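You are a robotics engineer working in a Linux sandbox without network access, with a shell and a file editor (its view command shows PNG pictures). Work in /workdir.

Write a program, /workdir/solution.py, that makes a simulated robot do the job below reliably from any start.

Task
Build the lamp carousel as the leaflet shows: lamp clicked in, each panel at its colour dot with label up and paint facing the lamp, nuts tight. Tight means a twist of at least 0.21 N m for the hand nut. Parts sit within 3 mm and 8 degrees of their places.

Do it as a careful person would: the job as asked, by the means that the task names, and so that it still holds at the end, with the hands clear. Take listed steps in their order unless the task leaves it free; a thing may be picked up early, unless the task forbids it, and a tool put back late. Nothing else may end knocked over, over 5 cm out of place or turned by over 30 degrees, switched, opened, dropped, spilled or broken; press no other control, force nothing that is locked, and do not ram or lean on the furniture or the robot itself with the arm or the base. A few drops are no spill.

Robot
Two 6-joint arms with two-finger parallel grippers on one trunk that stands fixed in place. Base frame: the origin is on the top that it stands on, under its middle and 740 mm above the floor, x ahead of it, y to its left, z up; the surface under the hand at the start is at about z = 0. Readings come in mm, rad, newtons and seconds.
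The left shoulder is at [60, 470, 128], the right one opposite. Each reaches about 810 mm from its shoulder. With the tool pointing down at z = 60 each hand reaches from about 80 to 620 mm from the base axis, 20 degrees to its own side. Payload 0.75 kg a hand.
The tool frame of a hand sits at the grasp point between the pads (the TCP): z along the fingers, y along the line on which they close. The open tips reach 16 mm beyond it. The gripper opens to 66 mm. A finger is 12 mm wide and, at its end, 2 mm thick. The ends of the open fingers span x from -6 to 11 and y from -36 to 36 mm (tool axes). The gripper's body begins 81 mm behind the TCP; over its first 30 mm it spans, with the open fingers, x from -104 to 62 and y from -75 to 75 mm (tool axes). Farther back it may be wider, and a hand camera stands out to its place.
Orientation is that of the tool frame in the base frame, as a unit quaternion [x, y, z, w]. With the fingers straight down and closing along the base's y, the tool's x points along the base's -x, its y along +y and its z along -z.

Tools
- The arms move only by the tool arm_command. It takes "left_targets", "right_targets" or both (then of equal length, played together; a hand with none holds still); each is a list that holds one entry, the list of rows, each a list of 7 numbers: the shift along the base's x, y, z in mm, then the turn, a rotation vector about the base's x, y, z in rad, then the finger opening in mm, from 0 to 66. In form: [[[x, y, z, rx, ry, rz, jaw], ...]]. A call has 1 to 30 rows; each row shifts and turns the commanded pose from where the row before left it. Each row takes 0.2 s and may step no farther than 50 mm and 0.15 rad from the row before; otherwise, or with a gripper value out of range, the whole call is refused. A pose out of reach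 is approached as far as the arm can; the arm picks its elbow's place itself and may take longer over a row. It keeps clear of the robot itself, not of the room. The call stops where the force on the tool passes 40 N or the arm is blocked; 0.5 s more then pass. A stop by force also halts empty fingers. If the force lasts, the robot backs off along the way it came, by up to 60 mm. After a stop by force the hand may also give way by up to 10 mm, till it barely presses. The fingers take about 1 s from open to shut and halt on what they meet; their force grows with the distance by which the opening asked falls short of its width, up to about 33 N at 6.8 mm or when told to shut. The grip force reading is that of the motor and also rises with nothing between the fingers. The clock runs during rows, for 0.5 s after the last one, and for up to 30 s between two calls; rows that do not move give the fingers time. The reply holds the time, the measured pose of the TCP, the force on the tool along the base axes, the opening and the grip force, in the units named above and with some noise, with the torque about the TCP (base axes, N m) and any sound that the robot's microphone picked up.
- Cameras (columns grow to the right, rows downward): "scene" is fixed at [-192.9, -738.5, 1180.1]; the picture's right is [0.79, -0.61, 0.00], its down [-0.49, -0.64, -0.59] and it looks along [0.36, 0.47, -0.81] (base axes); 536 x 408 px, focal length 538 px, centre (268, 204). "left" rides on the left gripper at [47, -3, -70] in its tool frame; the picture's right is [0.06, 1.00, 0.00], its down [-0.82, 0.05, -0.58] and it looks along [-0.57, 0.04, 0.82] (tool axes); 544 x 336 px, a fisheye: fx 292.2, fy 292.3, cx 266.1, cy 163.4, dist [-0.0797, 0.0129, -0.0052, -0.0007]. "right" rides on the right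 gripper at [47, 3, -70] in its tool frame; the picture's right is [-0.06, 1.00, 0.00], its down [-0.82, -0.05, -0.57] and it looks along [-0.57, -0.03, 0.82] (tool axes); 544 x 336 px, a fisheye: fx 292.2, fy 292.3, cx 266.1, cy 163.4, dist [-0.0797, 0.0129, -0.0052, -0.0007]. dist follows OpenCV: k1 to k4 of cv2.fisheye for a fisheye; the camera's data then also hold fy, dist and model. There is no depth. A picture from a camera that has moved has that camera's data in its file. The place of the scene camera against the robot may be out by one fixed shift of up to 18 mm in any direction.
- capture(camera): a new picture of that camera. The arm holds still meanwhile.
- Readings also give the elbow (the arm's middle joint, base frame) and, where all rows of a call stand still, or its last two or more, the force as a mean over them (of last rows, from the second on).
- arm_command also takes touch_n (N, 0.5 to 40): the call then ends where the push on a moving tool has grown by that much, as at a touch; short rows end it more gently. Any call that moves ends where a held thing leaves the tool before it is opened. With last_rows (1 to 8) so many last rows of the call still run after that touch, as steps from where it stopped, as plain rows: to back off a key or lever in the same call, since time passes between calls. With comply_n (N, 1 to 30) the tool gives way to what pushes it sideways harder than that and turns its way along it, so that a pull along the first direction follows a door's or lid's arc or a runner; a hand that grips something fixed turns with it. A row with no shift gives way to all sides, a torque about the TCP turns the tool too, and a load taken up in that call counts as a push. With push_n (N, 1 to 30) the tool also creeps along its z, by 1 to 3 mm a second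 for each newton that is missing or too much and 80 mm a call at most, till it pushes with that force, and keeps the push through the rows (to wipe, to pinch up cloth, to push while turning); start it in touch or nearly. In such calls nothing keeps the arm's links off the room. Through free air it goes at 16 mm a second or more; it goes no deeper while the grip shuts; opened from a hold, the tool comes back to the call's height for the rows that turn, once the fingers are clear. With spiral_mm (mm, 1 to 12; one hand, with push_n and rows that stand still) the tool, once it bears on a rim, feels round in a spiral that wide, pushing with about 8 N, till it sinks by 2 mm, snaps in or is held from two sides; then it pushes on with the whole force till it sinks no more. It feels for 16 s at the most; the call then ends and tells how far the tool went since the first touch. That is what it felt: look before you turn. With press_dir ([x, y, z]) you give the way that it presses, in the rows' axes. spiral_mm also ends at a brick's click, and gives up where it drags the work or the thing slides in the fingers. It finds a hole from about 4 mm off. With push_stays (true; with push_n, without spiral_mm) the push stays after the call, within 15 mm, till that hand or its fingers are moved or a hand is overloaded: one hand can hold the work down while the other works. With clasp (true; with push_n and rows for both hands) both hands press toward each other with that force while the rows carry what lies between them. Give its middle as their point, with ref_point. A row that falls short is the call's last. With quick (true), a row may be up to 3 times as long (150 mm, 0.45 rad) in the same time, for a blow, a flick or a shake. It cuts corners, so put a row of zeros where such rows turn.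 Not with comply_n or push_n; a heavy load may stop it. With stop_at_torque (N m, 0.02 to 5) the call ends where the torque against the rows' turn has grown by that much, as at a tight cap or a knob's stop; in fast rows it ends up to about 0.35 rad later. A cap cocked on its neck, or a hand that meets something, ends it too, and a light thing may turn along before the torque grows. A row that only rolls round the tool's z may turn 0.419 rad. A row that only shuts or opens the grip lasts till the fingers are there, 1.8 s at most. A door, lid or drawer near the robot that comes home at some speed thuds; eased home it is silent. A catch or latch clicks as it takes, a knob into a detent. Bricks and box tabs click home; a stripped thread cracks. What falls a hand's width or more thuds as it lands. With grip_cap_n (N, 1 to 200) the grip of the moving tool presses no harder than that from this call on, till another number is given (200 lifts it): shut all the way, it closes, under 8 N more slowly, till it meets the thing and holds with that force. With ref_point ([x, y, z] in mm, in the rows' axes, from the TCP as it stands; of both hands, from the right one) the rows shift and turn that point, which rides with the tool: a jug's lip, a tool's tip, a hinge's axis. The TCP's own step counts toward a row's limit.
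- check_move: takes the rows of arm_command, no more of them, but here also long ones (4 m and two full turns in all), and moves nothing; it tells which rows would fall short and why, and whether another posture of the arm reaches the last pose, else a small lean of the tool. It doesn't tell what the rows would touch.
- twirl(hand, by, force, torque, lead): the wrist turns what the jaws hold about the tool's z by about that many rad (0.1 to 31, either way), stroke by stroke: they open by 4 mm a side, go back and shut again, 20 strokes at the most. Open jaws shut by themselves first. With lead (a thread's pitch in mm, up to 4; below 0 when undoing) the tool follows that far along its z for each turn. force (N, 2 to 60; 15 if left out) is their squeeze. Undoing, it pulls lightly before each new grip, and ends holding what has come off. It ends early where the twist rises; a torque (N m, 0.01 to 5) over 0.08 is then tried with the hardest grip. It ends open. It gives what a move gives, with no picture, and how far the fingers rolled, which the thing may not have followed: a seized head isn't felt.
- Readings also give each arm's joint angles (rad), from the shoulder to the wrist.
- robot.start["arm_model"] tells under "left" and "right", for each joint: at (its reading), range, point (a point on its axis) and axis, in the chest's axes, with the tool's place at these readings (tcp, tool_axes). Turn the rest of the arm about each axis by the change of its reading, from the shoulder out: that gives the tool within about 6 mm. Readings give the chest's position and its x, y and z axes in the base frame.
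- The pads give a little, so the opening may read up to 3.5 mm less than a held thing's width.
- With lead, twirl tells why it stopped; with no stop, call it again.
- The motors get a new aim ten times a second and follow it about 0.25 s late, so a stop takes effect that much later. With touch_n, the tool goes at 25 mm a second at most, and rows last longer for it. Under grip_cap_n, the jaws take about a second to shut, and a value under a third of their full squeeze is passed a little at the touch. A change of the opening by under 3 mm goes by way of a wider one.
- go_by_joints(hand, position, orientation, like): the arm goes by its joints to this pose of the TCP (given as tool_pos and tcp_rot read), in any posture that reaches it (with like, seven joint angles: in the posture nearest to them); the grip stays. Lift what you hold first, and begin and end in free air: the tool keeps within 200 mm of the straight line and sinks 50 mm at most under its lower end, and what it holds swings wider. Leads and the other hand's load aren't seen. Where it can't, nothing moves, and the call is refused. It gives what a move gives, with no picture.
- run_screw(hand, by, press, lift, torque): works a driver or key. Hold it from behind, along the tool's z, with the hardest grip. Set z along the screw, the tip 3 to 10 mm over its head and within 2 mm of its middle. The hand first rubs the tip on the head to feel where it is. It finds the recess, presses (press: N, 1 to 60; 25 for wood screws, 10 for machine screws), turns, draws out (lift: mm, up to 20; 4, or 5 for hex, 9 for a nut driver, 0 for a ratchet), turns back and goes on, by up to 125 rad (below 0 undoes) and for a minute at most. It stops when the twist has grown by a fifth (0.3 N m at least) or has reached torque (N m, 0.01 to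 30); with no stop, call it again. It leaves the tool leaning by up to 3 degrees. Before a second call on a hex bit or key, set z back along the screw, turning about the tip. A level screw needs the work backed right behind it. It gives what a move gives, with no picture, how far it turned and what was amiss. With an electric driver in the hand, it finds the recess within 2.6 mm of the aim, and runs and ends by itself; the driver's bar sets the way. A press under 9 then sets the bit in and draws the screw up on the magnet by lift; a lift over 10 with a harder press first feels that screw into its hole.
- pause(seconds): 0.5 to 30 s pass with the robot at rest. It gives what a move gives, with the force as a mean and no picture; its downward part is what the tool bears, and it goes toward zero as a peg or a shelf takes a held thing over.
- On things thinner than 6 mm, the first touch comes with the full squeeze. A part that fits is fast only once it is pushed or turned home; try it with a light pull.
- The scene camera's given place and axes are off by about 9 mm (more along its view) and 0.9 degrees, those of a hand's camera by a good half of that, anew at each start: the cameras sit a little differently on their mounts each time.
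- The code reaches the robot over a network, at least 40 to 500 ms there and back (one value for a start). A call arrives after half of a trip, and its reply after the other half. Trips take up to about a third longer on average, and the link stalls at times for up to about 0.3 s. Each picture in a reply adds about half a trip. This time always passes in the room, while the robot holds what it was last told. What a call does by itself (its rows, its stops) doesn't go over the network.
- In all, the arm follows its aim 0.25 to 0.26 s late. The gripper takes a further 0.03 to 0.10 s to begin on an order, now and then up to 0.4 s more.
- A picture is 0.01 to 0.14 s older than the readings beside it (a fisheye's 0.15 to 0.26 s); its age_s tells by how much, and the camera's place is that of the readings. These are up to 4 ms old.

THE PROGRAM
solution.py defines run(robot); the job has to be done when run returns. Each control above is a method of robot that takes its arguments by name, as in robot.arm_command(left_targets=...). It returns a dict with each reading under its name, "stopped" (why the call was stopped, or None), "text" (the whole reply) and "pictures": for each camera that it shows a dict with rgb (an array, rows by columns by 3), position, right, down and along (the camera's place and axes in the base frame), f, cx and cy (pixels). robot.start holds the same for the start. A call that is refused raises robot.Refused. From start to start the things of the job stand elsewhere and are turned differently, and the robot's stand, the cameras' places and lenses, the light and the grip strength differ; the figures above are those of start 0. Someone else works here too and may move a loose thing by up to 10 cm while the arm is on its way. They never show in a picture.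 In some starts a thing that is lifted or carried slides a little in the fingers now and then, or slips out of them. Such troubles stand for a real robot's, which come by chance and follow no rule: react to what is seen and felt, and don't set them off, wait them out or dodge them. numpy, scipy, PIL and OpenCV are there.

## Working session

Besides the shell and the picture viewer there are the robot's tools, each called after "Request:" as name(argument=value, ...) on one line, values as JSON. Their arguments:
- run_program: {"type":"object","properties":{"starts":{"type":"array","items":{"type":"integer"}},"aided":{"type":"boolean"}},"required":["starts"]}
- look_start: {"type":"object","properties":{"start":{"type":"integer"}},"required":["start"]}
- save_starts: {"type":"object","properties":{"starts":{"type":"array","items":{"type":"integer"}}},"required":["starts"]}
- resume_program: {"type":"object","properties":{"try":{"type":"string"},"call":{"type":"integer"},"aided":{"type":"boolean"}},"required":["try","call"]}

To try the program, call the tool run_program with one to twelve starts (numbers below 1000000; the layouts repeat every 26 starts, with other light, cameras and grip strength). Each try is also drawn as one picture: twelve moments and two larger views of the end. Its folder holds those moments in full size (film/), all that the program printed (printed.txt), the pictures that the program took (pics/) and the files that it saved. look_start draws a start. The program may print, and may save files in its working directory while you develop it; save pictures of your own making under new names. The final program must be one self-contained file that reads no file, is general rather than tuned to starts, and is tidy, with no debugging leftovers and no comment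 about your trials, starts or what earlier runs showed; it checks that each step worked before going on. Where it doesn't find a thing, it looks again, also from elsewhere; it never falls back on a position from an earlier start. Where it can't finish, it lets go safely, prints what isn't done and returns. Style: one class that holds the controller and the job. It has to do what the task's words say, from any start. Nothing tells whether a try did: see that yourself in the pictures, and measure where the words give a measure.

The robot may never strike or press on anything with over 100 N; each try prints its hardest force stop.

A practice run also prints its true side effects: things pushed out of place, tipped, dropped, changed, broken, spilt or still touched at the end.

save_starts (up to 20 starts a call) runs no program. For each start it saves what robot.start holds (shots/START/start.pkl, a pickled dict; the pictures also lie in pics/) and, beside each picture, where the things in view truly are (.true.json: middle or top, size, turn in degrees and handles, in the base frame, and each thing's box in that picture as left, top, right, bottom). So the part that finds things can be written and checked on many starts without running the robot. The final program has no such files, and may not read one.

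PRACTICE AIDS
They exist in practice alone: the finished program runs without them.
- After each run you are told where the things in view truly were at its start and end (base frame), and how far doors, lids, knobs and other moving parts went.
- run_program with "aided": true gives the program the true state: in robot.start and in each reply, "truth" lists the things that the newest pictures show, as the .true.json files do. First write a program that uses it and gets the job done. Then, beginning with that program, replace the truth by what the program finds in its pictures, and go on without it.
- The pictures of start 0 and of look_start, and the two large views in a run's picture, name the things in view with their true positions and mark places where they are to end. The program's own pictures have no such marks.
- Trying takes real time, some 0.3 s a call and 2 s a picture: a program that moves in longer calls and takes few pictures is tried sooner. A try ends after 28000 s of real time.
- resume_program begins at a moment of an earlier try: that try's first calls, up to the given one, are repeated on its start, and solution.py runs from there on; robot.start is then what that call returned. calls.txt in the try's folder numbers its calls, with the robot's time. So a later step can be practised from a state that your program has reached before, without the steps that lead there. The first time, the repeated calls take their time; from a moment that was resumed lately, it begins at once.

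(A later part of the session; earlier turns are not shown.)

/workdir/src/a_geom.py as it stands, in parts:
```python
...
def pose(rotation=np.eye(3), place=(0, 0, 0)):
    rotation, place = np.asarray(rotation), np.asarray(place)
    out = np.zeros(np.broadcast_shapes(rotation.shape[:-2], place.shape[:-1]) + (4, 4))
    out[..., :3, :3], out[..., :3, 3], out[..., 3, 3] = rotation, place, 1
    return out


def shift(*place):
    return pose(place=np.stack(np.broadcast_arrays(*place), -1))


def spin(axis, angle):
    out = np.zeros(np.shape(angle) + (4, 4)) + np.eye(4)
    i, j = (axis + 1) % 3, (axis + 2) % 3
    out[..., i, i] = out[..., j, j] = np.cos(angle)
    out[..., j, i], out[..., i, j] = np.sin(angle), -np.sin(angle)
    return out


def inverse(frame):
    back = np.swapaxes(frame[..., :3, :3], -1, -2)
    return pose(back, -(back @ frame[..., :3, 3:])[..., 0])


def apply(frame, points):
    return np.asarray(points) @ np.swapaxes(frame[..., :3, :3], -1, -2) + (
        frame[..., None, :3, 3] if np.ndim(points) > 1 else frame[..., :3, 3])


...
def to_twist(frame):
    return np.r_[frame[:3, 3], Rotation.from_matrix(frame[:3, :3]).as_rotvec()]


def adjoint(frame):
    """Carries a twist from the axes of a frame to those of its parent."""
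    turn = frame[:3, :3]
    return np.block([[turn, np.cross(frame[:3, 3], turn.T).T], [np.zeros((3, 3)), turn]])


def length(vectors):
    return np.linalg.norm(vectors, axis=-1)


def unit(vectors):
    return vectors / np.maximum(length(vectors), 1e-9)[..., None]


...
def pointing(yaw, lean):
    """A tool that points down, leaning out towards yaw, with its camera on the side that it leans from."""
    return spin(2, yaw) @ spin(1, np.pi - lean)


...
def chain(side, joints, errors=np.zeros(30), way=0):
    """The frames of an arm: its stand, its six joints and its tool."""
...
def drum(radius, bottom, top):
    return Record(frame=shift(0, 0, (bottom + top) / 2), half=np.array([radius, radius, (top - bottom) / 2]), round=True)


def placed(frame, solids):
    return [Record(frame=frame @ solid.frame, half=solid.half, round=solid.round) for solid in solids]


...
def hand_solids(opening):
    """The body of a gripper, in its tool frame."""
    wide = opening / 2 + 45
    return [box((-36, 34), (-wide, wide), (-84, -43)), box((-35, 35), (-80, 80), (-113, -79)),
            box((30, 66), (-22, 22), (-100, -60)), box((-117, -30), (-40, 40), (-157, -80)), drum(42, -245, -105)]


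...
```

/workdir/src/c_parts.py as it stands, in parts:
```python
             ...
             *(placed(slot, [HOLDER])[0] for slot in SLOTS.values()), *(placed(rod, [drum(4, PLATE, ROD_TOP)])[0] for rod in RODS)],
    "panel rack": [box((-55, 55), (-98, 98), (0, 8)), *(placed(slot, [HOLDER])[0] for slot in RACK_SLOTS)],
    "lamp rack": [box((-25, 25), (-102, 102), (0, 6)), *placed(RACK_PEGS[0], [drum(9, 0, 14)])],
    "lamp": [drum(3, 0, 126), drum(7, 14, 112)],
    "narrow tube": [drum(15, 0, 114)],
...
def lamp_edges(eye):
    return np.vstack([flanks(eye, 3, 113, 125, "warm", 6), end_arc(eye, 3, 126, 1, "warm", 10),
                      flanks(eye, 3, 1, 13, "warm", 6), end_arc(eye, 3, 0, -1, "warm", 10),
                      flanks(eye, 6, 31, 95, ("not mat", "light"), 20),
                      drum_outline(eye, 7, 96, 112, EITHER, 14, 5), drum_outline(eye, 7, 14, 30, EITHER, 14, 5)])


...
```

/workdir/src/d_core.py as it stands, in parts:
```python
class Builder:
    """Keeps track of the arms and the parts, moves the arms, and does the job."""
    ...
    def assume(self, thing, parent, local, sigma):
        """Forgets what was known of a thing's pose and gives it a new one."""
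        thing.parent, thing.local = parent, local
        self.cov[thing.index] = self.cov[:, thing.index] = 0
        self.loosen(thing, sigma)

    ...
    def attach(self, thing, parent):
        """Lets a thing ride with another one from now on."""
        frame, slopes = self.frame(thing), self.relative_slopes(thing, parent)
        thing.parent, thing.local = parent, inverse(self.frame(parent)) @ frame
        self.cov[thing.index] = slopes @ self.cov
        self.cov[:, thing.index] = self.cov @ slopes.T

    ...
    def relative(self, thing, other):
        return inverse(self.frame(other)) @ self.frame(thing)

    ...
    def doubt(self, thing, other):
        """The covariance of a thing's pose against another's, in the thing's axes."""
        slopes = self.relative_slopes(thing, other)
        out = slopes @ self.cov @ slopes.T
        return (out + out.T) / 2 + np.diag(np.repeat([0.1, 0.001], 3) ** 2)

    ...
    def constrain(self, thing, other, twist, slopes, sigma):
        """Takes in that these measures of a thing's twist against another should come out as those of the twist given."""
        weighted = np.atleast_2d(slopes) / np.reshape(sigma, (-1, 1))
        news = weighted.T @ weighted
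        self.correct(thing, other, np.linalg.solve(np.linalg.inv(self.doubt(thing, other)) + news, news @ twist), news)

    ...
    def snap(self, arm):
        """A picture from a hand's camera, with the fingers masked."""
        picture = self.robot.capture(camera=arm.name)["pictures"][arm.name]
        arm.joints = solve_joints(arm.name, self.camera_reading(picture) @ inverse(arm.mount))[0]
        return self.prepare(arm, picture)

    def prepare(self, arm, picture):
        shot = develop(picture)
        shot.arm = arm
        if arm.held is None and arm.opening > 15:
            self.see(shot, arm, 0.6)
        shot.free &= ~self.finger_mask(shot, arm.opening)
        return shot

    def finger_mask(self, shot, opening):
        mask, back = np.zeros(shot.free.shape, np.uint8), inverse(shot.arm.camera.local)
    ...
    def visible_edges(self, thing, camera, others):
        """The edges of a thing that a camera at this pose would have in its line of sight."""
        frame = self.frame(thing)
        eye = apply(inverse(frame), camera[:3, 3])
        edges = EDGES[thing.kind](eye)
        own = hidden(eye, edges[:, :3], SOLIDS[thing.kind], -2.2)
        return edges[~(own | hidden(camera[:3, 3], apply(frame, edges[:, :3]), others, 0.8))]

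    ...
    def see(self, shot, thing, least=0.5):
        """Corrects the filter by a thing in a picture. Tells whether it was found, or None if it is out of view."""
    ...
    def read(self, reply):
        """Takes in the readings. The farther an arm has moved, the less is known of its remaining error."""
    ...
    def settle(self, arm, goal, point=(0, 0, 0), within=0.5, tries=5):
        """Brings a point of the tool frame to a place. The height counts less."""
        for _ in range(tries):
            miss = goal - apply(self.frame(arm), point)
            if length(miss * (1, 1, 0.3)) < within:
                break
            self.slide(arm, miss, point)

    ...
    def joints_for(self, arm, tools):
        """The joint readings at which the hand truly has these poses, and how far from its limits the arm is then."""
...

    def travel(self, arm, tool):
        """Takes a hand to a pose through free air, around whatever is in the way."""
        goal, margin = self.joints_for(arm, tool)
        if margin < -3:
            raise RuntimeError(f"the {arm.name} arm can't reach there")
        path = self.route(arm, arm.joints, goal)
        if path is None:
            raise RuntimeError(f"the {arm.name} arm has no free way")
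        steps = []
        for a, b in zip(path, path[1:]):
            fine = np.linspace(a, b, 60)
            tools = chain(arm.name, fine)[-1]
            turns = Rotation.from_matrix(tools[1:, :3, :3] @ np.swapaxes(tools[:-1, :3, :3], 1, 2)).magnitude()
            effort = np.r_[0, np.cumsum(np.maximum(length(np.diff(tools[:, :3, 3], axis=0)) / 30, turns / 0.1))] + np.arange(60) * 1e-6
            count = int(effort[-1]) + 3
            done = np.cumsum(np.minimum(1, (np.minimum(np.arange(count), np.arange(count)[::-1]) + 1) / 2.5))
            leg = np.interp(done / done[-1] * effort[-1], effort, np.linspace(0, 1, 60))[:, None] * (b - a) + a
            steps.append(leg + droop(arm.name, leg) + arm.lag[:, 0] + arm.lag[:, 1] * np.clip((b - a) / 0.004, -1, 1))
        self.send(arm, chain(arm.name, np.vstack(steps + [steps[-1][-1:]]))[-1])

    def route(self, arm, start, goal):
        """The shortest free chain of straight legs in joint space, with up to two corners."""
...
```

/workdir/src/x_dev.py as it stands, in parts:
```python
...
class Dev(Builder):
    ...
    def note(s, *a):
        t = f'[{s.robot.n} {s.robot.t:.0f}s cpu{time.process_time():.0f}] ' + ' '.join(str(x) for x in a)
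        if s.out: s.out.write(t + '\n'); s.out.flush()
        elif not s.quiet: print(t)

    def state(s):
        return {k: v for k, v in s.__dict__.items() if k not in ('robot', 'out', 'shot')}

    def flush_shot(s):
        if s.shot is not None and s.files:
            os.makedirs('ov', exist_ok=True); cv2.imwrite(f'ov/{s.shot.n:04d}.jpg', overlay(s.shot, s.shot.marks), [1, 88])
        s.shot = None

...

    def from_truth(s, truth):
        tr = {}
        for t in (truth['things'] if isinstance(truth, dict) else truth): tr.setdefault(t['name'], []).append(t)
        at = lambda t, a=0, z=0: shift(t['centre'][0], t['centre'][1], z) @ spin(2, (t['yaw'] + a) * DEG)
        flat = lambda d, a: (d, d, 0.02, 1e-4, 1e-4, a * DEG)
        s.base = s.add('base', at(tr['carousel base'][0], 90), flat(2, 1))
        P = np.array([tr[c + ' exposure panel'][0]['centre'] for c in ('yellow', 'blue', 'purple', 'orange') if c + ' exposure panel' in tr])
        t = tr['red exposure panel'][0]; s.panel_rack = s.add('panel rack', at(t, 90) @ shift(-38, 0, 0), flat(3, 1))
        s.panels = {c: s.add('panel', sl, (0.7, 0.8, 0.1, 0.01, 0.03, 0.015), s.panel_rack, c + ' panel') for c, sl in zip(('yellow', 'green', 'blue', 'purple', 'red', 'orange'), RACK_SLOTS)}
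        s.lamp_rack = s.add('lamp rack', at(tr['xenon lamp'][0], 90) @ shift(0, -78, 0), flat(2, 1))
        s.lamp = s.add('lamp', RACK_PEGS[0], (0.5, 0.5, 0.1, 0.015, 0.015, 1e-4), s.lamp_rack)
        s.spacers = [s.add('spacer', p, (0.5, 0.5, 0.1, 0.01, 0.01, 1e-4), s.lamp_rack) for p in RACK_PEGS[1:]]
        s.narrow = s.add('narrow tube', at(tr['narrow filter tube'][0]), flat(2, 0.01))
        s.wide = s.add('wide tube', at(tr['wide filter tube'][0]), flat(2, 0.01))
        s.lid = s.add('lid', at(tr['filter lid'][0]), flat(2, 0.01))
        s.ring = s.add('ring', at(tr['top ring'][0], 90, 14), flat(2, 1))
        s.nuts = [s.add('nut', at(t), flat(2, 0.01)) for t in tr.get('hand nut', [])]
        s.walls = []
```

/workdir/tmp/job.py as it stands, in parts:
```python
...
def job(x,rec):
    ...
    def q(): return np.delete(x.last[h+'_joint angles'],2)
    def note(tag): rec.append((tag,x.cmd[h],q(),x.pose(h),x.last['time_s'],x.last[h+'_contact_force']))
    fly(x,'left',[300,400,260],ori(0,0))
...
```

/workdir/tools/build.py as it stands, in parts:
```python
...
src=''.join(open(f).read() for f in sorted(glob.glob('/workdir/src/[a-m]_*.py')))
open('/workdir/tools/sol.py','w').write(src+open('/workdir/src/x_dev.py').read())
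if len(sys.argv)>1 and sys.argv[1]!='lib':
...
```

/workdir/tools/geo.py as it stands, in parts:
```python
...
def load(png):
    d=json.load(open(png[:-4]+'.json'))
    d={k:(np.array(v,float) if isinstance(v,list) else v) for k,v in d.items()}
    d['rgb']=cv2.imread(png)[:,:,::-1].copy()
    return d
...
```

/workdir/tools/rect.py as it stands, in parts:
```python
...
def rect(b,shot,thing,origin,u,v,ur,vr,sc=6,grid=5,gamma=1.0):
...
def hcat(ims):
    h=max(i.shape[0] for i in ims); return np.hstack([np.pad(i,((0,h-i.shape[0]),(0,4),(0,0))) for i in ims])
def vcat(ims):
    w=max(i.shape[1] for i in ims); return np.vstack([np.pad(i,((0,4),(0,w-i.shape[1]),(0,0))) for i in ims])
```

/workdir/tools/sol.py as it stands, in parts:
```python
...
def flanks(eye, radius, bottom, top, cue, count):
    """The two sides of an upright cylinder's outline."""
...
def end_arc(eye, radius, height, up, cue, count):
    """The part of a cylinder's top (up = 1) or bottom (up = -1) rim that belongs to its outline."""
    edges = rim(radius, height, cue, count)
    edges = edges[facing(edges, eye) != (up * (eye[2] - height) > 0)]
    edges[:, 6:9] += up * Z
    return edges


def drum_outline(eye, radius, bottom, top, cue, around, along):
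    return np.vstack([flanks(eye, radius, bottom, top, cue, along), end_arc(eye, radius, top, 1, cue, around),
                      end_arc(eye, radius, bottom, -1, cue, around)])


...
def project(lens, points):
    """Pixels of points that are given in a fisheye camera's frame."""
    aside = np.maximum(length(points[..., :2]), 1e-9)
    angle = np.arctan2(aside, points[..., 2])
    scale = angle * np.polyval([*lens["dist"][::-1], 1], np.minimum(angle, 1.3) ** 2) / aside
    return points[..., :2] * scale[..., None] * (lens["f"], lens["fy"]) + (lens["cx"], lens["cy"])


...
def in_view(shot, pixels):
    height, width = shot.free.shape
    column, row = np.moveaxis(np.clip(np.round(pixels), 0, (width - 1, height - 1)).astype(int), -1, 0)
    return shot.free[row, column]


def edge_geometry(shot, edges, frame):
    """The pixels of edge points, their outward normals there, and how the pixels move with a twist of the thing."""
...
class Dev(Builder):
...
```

View /workdir/tmp/m.png

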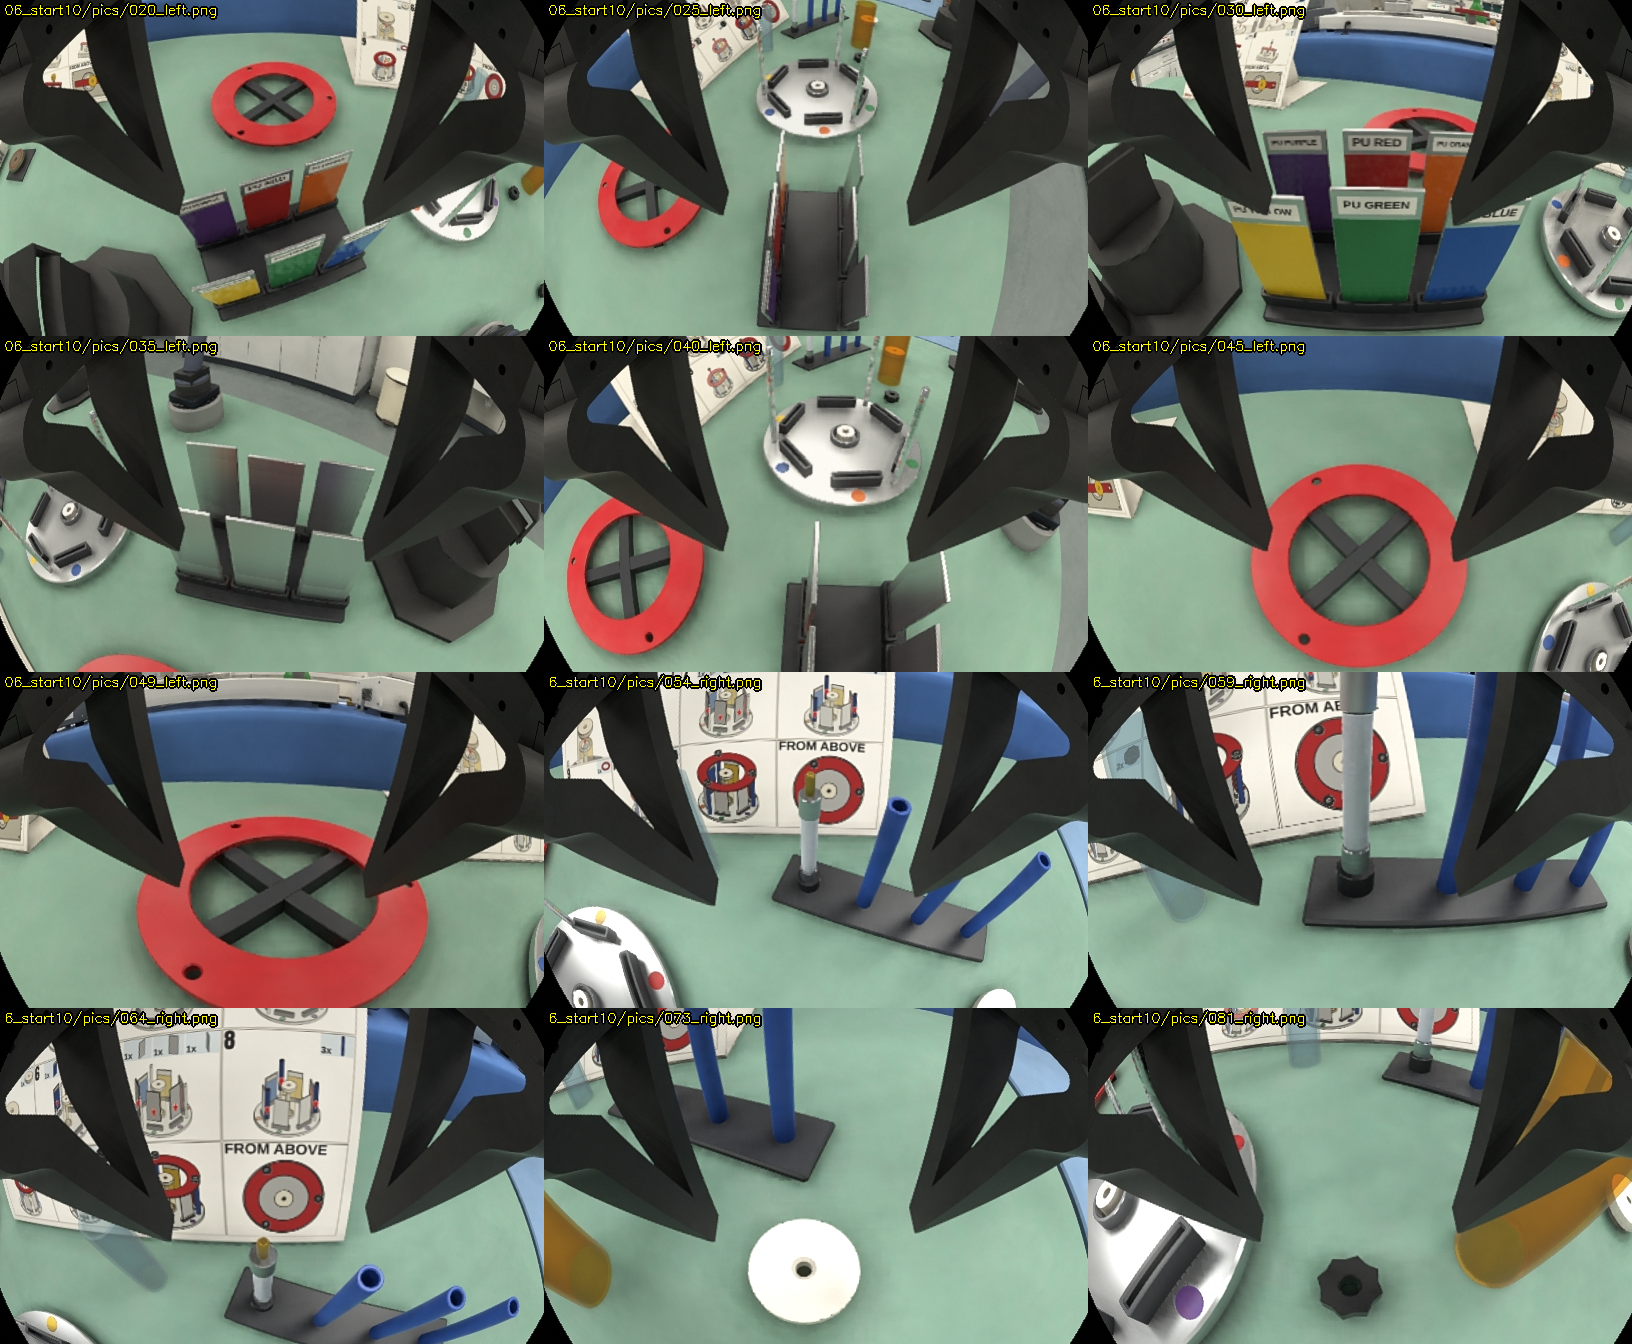

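```bash
cd /workdir && cat > tmp/a.py <<'E'
import sys,os; sys.path.insert(0,'tools')
from rect import *
S=pickle.load(open('tmp/S.pkl','rb'))
def get(k):
    b=Dev.__new__(Dev); b.__dict__=S[k][0]; return b,S[k][1]
b,s=get(37); r=[rect(b,s,b.ring,[0,0,6],X,Y,(-110,110),(-110,110),sc=4)]
b,s=get(21); r.append(rect(b,s,b.panel_rack,[0,0,8],X,Y,(-80,80),(-110,110),sc=4,gamma=.6))
b,s=get(25); r2=[rect(b,s,b.panel_rack,[-38,0,0],-Y,Z,(-110,110),(-10,140),sc=4,gamma=.7)]
b,s=get(29); r2.append(rect(b,s,b.panel_rack,[38,0,0],Y,Z,(-110,110),(-10,140),sc=4,gamma=.7))
cv2.imwrite('tmp/m.png',vcat([hcat(r),hcat(r2)]))
print(list(S))
E
python3 tmp/a.py
```

```text
[2, 4, 6, 8, 10, 12, 17, 21, 25, 29, 33, 37, 41, 45, 49, 53, 57, 61, 63, 67, 71, 75, 79, 81, 83]
```

View /workdir/tmp/m.png

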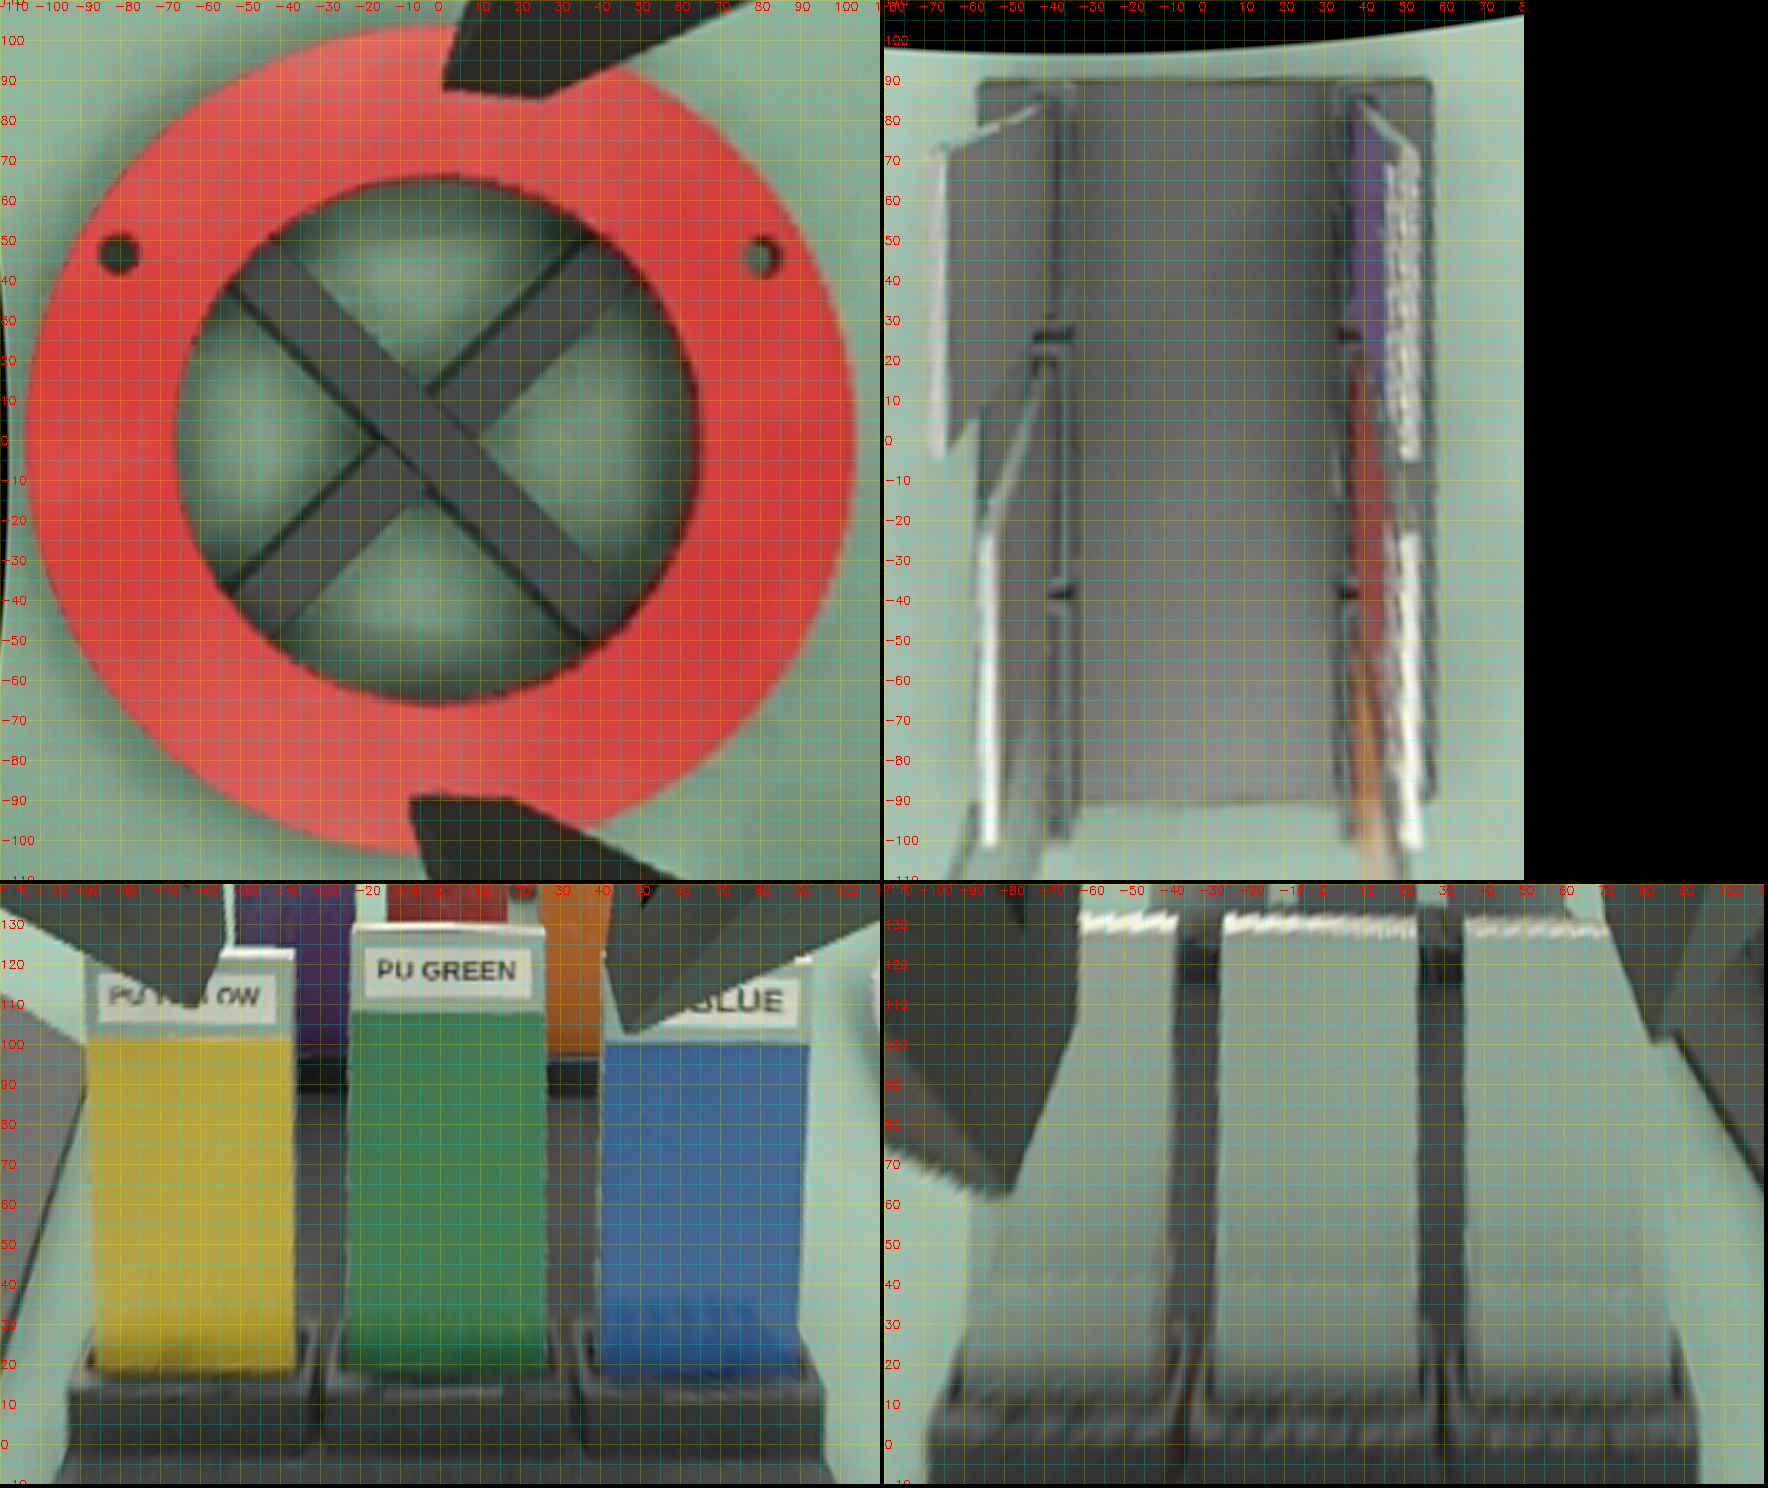

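```bash
cd /workdir && rm -f tmp/poses.pkl && python3 - <<'E'
import re
s=open('src/c_parts.py').read()
s=s.replace('box((-55, 55), (-98, 98), (0, 8))','box((-57, 57), (-91, 91), (0, 8))')
s=s.replace('"lamp": [drum(3, 0, 126), drum(7, 14, 112)]','"lamp": [drum(3, 0, 126), drum(7, 8, 110)]')
s=s.replace('''    return np.vstack([flanks(eye, 3, 113, 125, "warm", 6), end_arc(eye, 3, 126, 1, "warm", 10),
                      flanks(eye, 3, 1, 13, "warm", 6), end_arc(eye, 3, 0, -1, "warm", 10),
                      flanks(eye, 6, 31, 95, ("not mat", "light"), 20),
                      drum_outline(eye, 7, 96, 112, EITHER, 14, 5), drum_outline(eye, 7, 14, 30, EITHER, 14, 5)])''',
'''    return np.vstack([flanks(eye, 3, 111, 125, "warm", 6), end_arc(eye, 3, 126, 1, "warm", 10),
                      flanks(eye, 3, 1, 7, "warm", 4), end_arc(eye, 3, 0, -1, "warm", 10),
                      flanks(eye, 6, 27, 91, ("not mat", "light"), 20),
                      drum_outline(eye, 7, 92, 110, EITHER, 14, 5), drum_outline(eye, 7, 8, 26, EITHER, 14, 5)])''')
s+='''

# ---------------------------------------------------------------- how the parts are held

PINCH = np.array([2.0, 0, 10.0])
ALL_TURNS = spin(2, np.arange(24) * 15 * DEG)
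LEANS = np.array([0, 8, 16, 24, 32, 40, 50, -10, -20, -30, -40]) * DEG


def grips(places, yaws=(0,), leans=LEANS):
    """Tool poses in a part's frame that pinch it at one of these places."""
    return np.array([place @ pointing(yaw, lean) @ pose(place=-PINCH) for place, yaw, lean in product(places, yaws, leans)])


def holding(width, gap, force, options, turns=ALL_TURNS):
    """How wide a part is in the fingers, the gap on each side before they shut, and the turns that leave it alike."""
    return Record(width=width, opening=min(66, width + 2 * gap), force=force, grips=options, turns=turns)


ACROSS = (90 * DEG, -90 * DEG)
HOLDS = {
    "lamp": holding(14, 10, 200, grips([shift(0, 0, 101)])),
    "narrow tube": holding(30, 10, 20, grips([shift(0, 0, 100)])),
    "wide tube": holding(47, 10, 20, grips([shift(0, 0, 100)])),
    "lid": holding(50, 8, 20, grips([shift(0, 0, 12)])),
    "panel": holding(3, 10, 200, grips([shift(0, y, 108) for y in (0, -10, 10)], ACROSS), ALL_TURNS[:1]),
    "spacer": holding(14, 6, 200, grips([shift(0, 0, 112)])),
    "ring": holding(38, 10, 200, grips(ALL_TURNS @ shift(85, 0, 2), ACROSS, LEANS[[0, 2, 4, 8]]), ALL_TURNS[::8]),
    "nut": holding(26, 9, 200, grips([shift(0, 0, 11) @ shift(-1, 0, 0)], leans=(0,))),
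}
'''
open('src/c_parts.py','w').write(s)
s=open('src/d_core.py').read()
s=s.replace('''        shot.free &= ~self.finger_mask(shot, arm.opening)
        return shot''','''        shot.free &= ~self.finger_mask(shot, arm.opening)
        if arm.opening > 60:
            arm.window = Record(lens=picture, free=shot.free)
        return shot''')
open('src/d_core.py','w').write(s)
E
cat > src/e_hands.py <<'E'

    # ------------------------------------------------------------ choosing grips and views

    def other(self, arm):
        return self.right if arm is self.left else self.left

    def merit(self, arm, tools, rise, opening, solids):
        """How comfortable each tool pose is, also when raised or drawn back; below zero it is of no use."""
        flat = tools.reshape(-1, 4, 4)
        joints, margin = self.joints_for(arm, np.array([flat, shift(0, 0, rise) @ flat, flat @ shift(0, 0, -45)]))
        margin, out = margin.min(0), np.full(len(flat), -1.0)
        good = np.flatnonzero((margin > 0) & (flat[:, 2, 2] < -0.4))
        if len(good):
            room = self.room(arm, joints[0, good], solids, opening)
            out[good] = np.where(room < 1.5, -1, np.minimum(margin[good] / 30, 1) ** 0.5 * np.clip(room / 12, 0, 1) ** 0.7
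                                 * (1 - 0.03 * joints[0, good, 5] ** 2) * (1 - 0.1 * joints[0, good, 3] ** 2))
        return out.reshape(tools.shape[:-2])

    def station_merit(self, arm, thing, frame, rise, options):
        """The merit of each grip, for each turn of a part that sits at this pose."""
        hold = HOLDS[thing.kind]
        solids = self.solids((thing, self.left, self.right))
        return self.merit(arm, frame @ hold.turns[:, None] @ options, rise + 8, min(hold.opening, hold.width + 10), solids)

    def choose_grip(self, arm, thing, seat):
        """The grip that serves best both where a part is and at the seat that it is to go to, and its merit."""
        hold = HOLDS[thing.kind]
        here = self.station_merit(arm, thing, self.frame(thing), thing.rise, hold.grips)
        there = self.station_merit(arm, thing, self.frame(seat.parent) @ seat.local, seat.gates[0], hold.grips)
        upright = (-hold.grips[:, 2, 2]) ** 2 * np.where(hold.grips[:, 2, 0] > 0.01, 0.9, 1)
        merit = np.where(np.minimum(here.max(0), there.max(0)) > 0, here.max(0) * there.max(0) * upright, -1)
        best = merit.argmax()
        return hold.turns[here[:, best].argmax()] @ hold.grips[best], merit[best]

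    def expected_news(self, arm, thing, camera, solids):
        """What a picture from this camera pose would tell about a thing."""
        edges, frame = self.visible_edges(thing, camera, solids), inverse(camera) @ self.frame(thing)
        edges = edges[in_view(arm.window, project(arm.window.lens, apply(frame, edges[:, :3])))]
        if len(edges) < 15:
            return np.zeros((6, 6))
        _, normals, slope = edge_geometry(arm.window, edges, frame)
        slope = (normals[:, None] @ slope)[:, 0]
        return slope.T @ slope * min(1, 6 / np.sqrt(len(edges))) / 0.5 ** 2

    def viewpoints(self, arm, point, solids, near=140, far=280):
        """Tool poses in free air from which the camera has a point in view, the nearest first."""
        yaw, lean, off, aside, distance = self.rng.uniform((-np.pi, -0.2, 0.25, -0.2, near), (np.pi, 1.1, 0.65, 0.2, far), (500, 5)).T
        target = arm.camera.local[:3, 3] + distance[:, None] * unit(np.c_[-np.sin(off), aside, np.cos(off)])
        tools = pose(place=point) @ pointing(yaw, lean) @ pose(place=-target)
        joints, margin = self.joints_for(arm, tools)
        good = np.flatnonzero((margin > 8) & (abs(joints[:, 5]) < 2.2) & (abs(joints[:, 3]) < 1.6))
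        good = good[self.room(arm, joints[good], solids, 66) > 24] if len(good) else good
        return tools[good[np.argsort(distance[good])]]

    def watch(self, arm, thing, anchor, room_for=()):
        """Takes a hand to where its camera tells most about the foot of a thing against another one."""
        frame, prior = self.frame(thing), self.doubt(thing, anchor) + np.diag(np.repeat([1, 0.01], 3) ** 2)
        tools = self.viewpoints(arm, frame[:3, 3], self.solids((arm,)) + list(room_for))
        tools = tools[np.unique((np.linspace(0, 1, 24, endpoint=False) ** 1.5 * len(tools)).astype(int))[:len(tools)]]
        hiding = [self.solids((arm, each), cameras=True) for each in (thing, anchor)]
        carry, costs = adjoint(self.relative(anchor, thing)), []
        for tool in tools:
            own, frames = (self.expected_news(arm, each, tool @ arm.camera.local, solids) for each, solids in zip((thing, anchor), hiding))
            vague = np.diag(np.repeat([3, 0.02], 3) ** -2.0)
            noise = np.linalg.inv(own + 1e-4 * vague) + carry @ np.linalg.inv(frames + vague) @ carry.T
            left = prior - prior @ np.linalg.solve(prior + noise, prior)
            costs.append(np.diag(left) @ (1, 1, 0.3, 900, 900, 900 * (len(HOLDS[thing.kind].turns) < 24)))
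        for tool in tools[np.argsort(costs)[:4]]:
            if self.travel(arm, tool, optional=True):
                return True
        return False

    def park(self, arm):
        """Takes a hand back towards its own shoulder, high above the work."""
        side = np.sign(SHOULDER[arm.name][1])
        self.travel(arm, shift(250, side * 370, 290) @ pointing(-side * 0.5, 0))

    # ------------------------------------------------------------ taking and putting

    def servo(self, arm, goal, point, look, within, turn_within):
        """Looks and corrects until a hand has the pose that goal() gives, best of all at one point of its tool frame."""
        turned = 0
        for step in range(6):
            look()
            tool = goal()
            miss = apply(tool, point) - apply(self.frame(arm), point)
            if turned < 2 and length(to_twist(inverse(self.frame(arm)) @ tool)[3:]) > turn_within:
                self.travel(arm, tool)
                turned += 1
            elif length(miss * (1, 1, 0.2)) < within * (1 + step / 4):
                return
            self.settle(arm, apply(tool, point), point, 0.6 * within)

    def take(self, arm, thing, grip):
        hold = HOLDS[thing.kind]
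        self.set_jaw(arm, hold.opening)
        self.travel(arm, self.frame(thing) @ grip @ shift(0, 0, -45))

        def look():
            shot = self.snap(arm)
            if thing.parent is not None:
                self.see(shot, thing.parent)
            if not self.see(shot, thing):
                raise RuntimeError(f"the {thing.name} isn't where it was")

        self.servo(arm, lambda: self.frame(thing) @ grip @ shift(0, 0, -45), PINCH, look, 1.5, 1.5 * DEG)
        self.settle(arm, apply(self.frame(thing) @ grip, PINCH), PINCH, 0.6)
        self.set_jaw(arm, 0, hold.force)
        if not hold.width - 5 < arm.opening < hold.width + 3:
            raise RuntimeError(f"the fingers missed the {thing.name}")
        self.grasped(arm, thing)
        self.settle(arm, apply(self.frame(arm), PINCH) + (thing.rise + 10) * Z, PINCH, 1.5, 2)

    def grasped(self, arm, thing):
        """The fingers have centred a part between them, and turned it to lie along their pads."""
        arm.held = thing
        self.attach(thing, arm)
        pinch, across = apply(inverse(thing.local), PINCH), thing.local[1, :3]
        middle = pinch * (0, thing.kind == "panel", 1) + 85 * unit(pinch * (1, 1, 0)) * (thing.kind == "ring")
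        about = adjoint(pose(place=middle))
        self.cov[thing.index, thing.index] += about @ (np.diag(np.repeat([0.3, 0.008], 3) ** 2) + np.outer(*[np.r_[1.5 * across, 0, 0, 0]] * 2)) @ about.T
        axes = [Z] + [np.cross(Z, unit(middle * (1, 1, 0)) if thing.kind == "ring" else X)] * (thing.kind in ("panel", "ring"))
        slopes = np.array([np.r_[across, np.cross(middle, across)]] + [np.r_[0, 0, 0, np.cross(axis, across)] for axis in axes])
        miss = np.array([apply(thing.local, middle)[1]] + [axis @ across for axis in axes])
        self.constrain(thing, arm, np.linalg.lstsq(slopes, -miss, rcond=None)[0], slopes, [0.3] + [0.012] * len(axes))

    def put(self, arm, seat):
        thing, helper = arm.held, self.other(arm)
        hold = HOLDS[thing.kind]
        merit = self.station_merit(arm, thing, self.frame(seat.parent) @ seat.local, seat.gates[0], inverse(thing.local)[None])[:, 0]
        local = seat.local @ hold.turns[merit.argmax()]

        def goal(height):
            return self.frame(seat.parent) @ shift(0, 0, height) @ local @ inverse(thing.local)

        def look():
            for each in (arm, helper):
                shot = self.snap(each)
                self.see(shot, seat.parent)
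                self.see(shot, thing)

        self.travel(arm, goal(seat.gates[0] + 10))
        shot = self.snap(arm)
        self.see(shot, seat.parent)
        self.see(shot, thing)
        for gate, below in zip(seat.gates, [height + 8 for height in seat.gates[1:]] + [0]):
            self.watch(helper, thing, seat.parent, placed(goal(0), hand_solids(arm.opening)))
            self.servo(arm, lambda: goal(gate + 5), thing.local[:3, 3], look, 0.5, 1.0 * DEG)
            self.lower(arm, local, seat, gate, below)
        return local

    def height_over(self, thing, seat):
        return (inverse(seat.local) @ self.relative(thing, seat.parent))[2, 3]

    def lower(self, arm, local, seat, gate, end):
        thing = arm.held
        for height in sorted({max(gate - 5, end), max(gate - 25, end), end}, reverse=True):
            for _ in range(3):
                point = apply(thing.local, (0, 0, max(0, gate - height) * 0.7))
                target = apply(self.frame(seat.parent) @ local, (0, 0, height + max(0, gate - height) * 0.7))
                self.slide(arm, target - apply(self.frame(arm), point), point, 6, free=False)
                self.note("lower", height, to_twist(inverse(local) @ self.relative(thing, seat.parent)) * np.repeat([1, 1 / DEG], 3), self.reply[arm.name + "_contact_force"])
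                if self.height_over(thing, seat) < height + 1:
                    break

    def release(self, arm, parent, local, sigma):
        thing = arm.held
        self.set_jaw(arm, min(HOLDS[thing.kind].opening, HOLDS[thing.kind].width + 10))
        arm.held = None
        self.assume(thing, parent, local, sigma)
        self.slide(arm, -45 * self.frame(arm)[:3, 2], PINCH)
E
python3 - <<'E'
s=open('/workdir/src/d_core.py').read()
s=s.replace('''    def travel(self, arm, tool):
        """Takes a hand to a pose through free air, around whatever is in the way."""
        goal, margin = self.joints_for(arm, tool)
        if margin < -3:
            raise RuntimeError(f"the {arm.name} arm can't reach there")
        path = self.route(arm, arm.joints, goal)
        if path is None:
            raise RuntimeError(f"the {arm.name} arm has no free way")
''','''    def travel(self, arm, tool, optional=False):
        """Takes a hand to a pose through free air, around whatever is in the way. Tells whether there was a way."""
        goal, margin = self.joints_for(arm, tool)
        path = self.route(arm, arm.joints, goal) if margin > -3 else None
        if path is None:
            if optional:
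                return False
            raise RuntimeError(f"the {arm.name} arm has no free way")
''')
s=s.replace('''chain(arm.name, np.vstack(steps + [steps[-1][-1:]]))[-1])
''','''chain(arm.name, np.vstack(steps + [steps[-1][-1:]]))[-1])
        return True
''')
open('/workdir/src/d_core.py','w').write(s)
s=open('/workdir/src/x_dev.py').read()
s=s.replace('''    def from_truth(s, truth):''','''    def travel(s, arm, tool, **k):
        r = Builder.travel(s, arm, tool, **k)
        e = to_twist(inverse(tool) @ s.frame(arm))
        s.note('travel', arm.name[0], tool[:3, 3].round(), 'q', arm.joints, 'miss', e[:3].round(1), (e[3:] / DEG).round(1), '' if r else 'NO WAY'); return r

    def slide(s, arm, way, point=(0, 0, 0), *a, **k):
        p = apply(s.frame(arm), point); Builder.slide(s, arm, way, point, *a, **k)
        s.note('slide', arm.name[0], way.round(1), 'miss', (apply(s.frame(arm), point) - p - way).round(1))

    def set_jaw(s, arm, *a, **k):
        Builder.set_jaw(s, arm, *a, **k); s.note('jaw', arm.name[0], arm.jaw, '->', arm.opening, s.reply[arm.name + '_gripper_force'])

    def save(s, tag):
        pickle.dump(s.state(), open(f'ck_{tag}.pkl', 'wb')); s.note('CHECKPOINT', tag)

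    def finish(s):
        s.flush_shot(); pickle.dump(s.robot.log, open('log.pkl', 'wb'))

    def from_truth(s, truth):''')
s=s.replace('''        s.walls = []
''','''        s.walls = []
        for t in s.things: t.rise = {'lamp': 10, 'spacer': 30, 'panel': 16}.get(t.kind, 0)
''')
open('/workdir/src/x_dev.py','w').write(s)
E
python3 tools/summ.py | cut -c1-260 | head -30; cat tools/summ.py
```

```text
== 0 L [394.4, 471.1, 201.6] R [289.2, -303.1, 334.6] cam [-192.9 -738.5 1180.1] [ 0.3612  0.4673 -0.807 ] 538.4 (408, 536, 3)
   carousel base 191,-5,y-92; red 89,270,y-57; yellow -9,280,y-57; blue 59,176,y-57; orange 123,218,y-57; green 29,230,y-57; purple 55,321,y-57; narrow f 191,-347,y87; wide f 349,-95,y-73; f lid 183,-244,y173; spacer 267,-244,y-81; spacer 275,-296,y-81; spacer
== 1 L [287.5, -5.6, 214.7] R [256.2, -331.3, 349.0] cam [ -268.8 -1398.7  1035.3] [ 0.4195  0.7341 -0.534 ] 560.5 (408, 536, 3)
   carousel base 290,-11,y-91; red 229,256,y-129; yellow 208,352,y-129; blue 131,255,y-129; orange 190,207,y-129; green 173,301,y-129; purple 268,304,y-129; narrow f 263,-201,y-64; wide f 251,-349,y-101; f lid 487,-387,y-151; spacer 351,-251,y-88; spacer 353,-
== 2 L [287.4, -1.5, 213.9] R [359.5, -391.3, 305.7] cam [ -11.3 -493.4  889.9] [ 0.3129  0.4576 -0.8322] 349.8 (408, 536, 3)
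   carousel base 249,-23,y-90; red 201,270,y-88; yellow 123,330,y-88; blue 127,206,y-88; orange 203,208,y-88; green 129,268,y-88; purple 199,332,y-88; narrow f 336,-173,y106; wide f 407,-88,y-145; f lid 279,-283,y179; spacer 425,-251,y-80; spacer 434,-303,y-80
== 3 L [395.3, 467.9, 251.6] R [339.4, -364.2, 258.9] cam [-142.2 1161.1  500.8] [ 0.389  -0.8666 -0.3127] 560.5 (408, 536, 3)
   carousel base 270,-21,y-91; red 227,266,y-100; yellow 163,340,y-100; orange 216,205,y-100; green 156,279,y-100; purple 237,327,y-100; narrow f 423,-118,y-43; wide f 306,-277,y88; f lid 225,-426,y-52; spacer 388,-235,y-92; spacer 387,-287,y-92; spacer 385,-3
== 4 L [349.8, 41.8, 214.7] R [285.3, -306.3, 331.7] cam [-210.4 1051.7  898.3] [ 0.3383 -0.7563 -0.5599] 539.1 (408, 536, 3)
   carousel base 284,-12,y-87; red 300,245,y-85; yellow 219,300,y-85; blue 230,176,y-85; orange 305,183,y-85; green 228,238,y-85; purple 295,306,y-85; narrow f 503,-396,y52; wide f 19,-104,y-175; f lid 264,-417,y-137; spacer 343,-226,y-96; spacer 338,-278,y-96
== 5 L [395.9, 469.3, 258.6] R [371.1, -318.0, 264.9] cam [-261.7 1100.9  887.8] [ 0.3607 -0.7528 -0.5506] 560.5 (408, 536, 3)
   carousel base 267,-5,y-90; red 216,214,y-111; yellow 167,299,y-111; blue 123,184,y-111; orange 194,156,y-111; green 149,240,y-111; purple 238,272,y-111; narrow f 281,-237,y-72; wide f 38,-105,y124; f lid 441,-241,y1; spacer 361,-256,y-90; spacer 361,-308,y-
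== 6 L [287.3, 14.9, 215.7] R [269.7, -230.2, 319.0] cam [ -83.3 -752.6  479.1] [ 0.4825  0.7776 -0.4032] 445.4 (408, 536, 3)
   carousel base 237,39,y-2; red 168,277,y-80; yellow 83,326,y-80; blue 104,203,y-80; orange 179,216,y-80; green 97,265,y-80; purple 158,338,y-80; narrow f 395,-88,y103; wide f 225,-281,y172; f lid 397,-224,y74; spacer 301,-186,y-88; spacer 302,-238,y-88; spac
== 7 L [286.8, 17.4, 216.2] R [352.2, -345.2, 277.0] cam [-73.3  11.  629.9] [ 0.5467  0.0693 -0.8345] 209.4 (408, 536, 3)
   carousel base 210,-27,y-92; red 200,256,y-104; yellow 142,335,y-104; blue 112,215,y-104; orange 185,196,y-104; green 131,274,y-104; purple 216,316,y-104; narrow f 221,-192,y15; wide f 413,-41,y135; f lid 462,-350,y148; spacer 370,-229,y-90; spacer 370,-281,
== 8 L [349.0, 44.9, 215.6] R [390.8, -359.7, 218.4] cam [ -423.3 -1198.3  1235.6] [ 0.4363  0.6289 -0.6436] 560.5 (408, 536, 3)
   carousel base 261,-25,y0; red 267,302,y-71; yellow 175,336,y-71; blue 215,219,y-71; orange 287,243,y-71; green 199,279,y-71; purple 247,361,y-71; narrow f 452,55,y78; wide f 55,-111,y53; f lid 442,-104,y51; spacer 365,-272,y-104; spacer 353,-322,y-104; spac
== 9 L [395.2, 471.8, 234.4] R [309.3, -477.4, 241.2] cam [-83.7 594.1 797.5] [ 0.4406 -0.5716 -0.6922] 438.9 (408, 536, 3)
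   carousel base 254,-12,y-88; red 189,237,y-106; yellow 133,318,y-106; blue 99,198,y-106; orange 172,178,y-106; green 120,257,y-106; purple 206,297,y-106; narrow f 409,115,y67; wide f 375,-427,y-77; f lid 86,-262,y36; spacer 398,-241,y-64; spacer 420,-288,y-6
== 10 L [287.3, 2.0, 214.5] R [422.4, -346.1, 217.5] cam [  25.  -676.5  774.6] [ 0.3335  0.6028 -0.7249] 375.0 (408, 536, 3)
   carousel base 285,0,y-90; red 210,282,y-68; yellow 116,311,y-68; blue 162,196,y-68; orange 233,225,y-68; green 143,255,y-68; purple 186,339,y-68; narrow f 458,-107,y-32; wide f 278,-231,y157; f lid 297,-370,y-53; spacer 423,-257,y-111; spacer 404,-306,y-111
== 11 L [350.2, 35.4, 214.4] R [294.8, -297.1, 345.0] cam [-241.9  776.5  491.5] [ 0.4668 -0.7911 -0.3952] 428.0 (408, 536, 3)
   carousel base 215,34,y-90; red 226,272,y-96; yellow 157,342,y-96; blue 144,218,y-96; orange 220,210,y-96; green 154,280,y-96; purple 232,334,y-96; narrow f 410,-396,y149; wide f 65,-229,y-25; f lid 301,-424,y19; spacer 285,-190,y-75; spacer 299,-240,y-75; s
== 12 L [287.7, 6.0, 215.1] R [379.9, -439.7, 299.3] cam [-278.2 1103.4 1253.5] [ 0.3956 -0.6398 -0.6589] 560.5 (408, 536, 3)
   carousel base 285,0,y-90; red 266,246,y-98; yellow 200,319,y-98; blue 182,196,y-98; orange 257,185,y-98; green 195,257,y-98; purple 275,307,y-98; narrow f 194,-384,y154; wide f 428,-340,y-15; f lid 447,-57,y132; spacer 335,-210,y-82; spacer 342,-261,y-82; s
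== 13 L [324.0, 139.4, 215.9] R [317.6, -154.3, 216.4] cam [ -228.4 -1138.1  1319.6] [ 0.3533  0.6161 -0.704 ] 560.5 (408, 536, 3)
   carousel base 284,42,y-88; red 199,315,y-65; yellow 104,339,y-65; blue 157,227,y-65; orange 225,259,y-65; green 134,285,y-65; purple 172,371,y-65; narrow f 273,-315,y42; wide f 446,-17,y-163; f lid 318,-388,y-50; spacer 434,-170,y-104; spacer 421,-220,y-104
== 14 L [287.5, -7.0, 214.9] R [331.4, -399.3, 256.1] cam [ -273.3 -1141.9   575.1] [ 0.5001  0.7769 -0.3825] 560.5 (408, 536, 3)
   carousel base 287,-61,y-86; red 213,221,y-60; yellow 116,237,y-60; blue 178,130,y-60; orange 244,167,y-60; green 150,185,y-60; purple 182,275,y-60; narrow f 258,-503,y-62; wide f 470,-444,y-123; f lid 179,-299,y-10; spacer 387,-271,y-86; spacer 391,-323,y-8
import json,pickle,numpy as np
for s in range(26):
    st=pickle.load(open(f'shots/{s}/start.pkl','rb'))
    th={}
    for c in ['scene','left','right']:
        d=json.load(open(f'shots/{s}/pics/000_{c}.true.json'))
        for t in d['things']:
            th[(t['name'],tuple(t['centre']))]=t
    p=st['pictures']['scene']
    print('==',s,'L',st['left_tool_pos'],'R',st['right_tool_pos'],'cam',p['position'],p['along'],p['f'],p['rgb'].shape)
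    print('   '+'; '.join(f"{k[0].replace(' exposure panel','').replace(' tube','').replace('filter','f')} {int(k[1][0])},{int(k[1][1])},y{int(t['yaw'])}" for k,t in th.items()))
```

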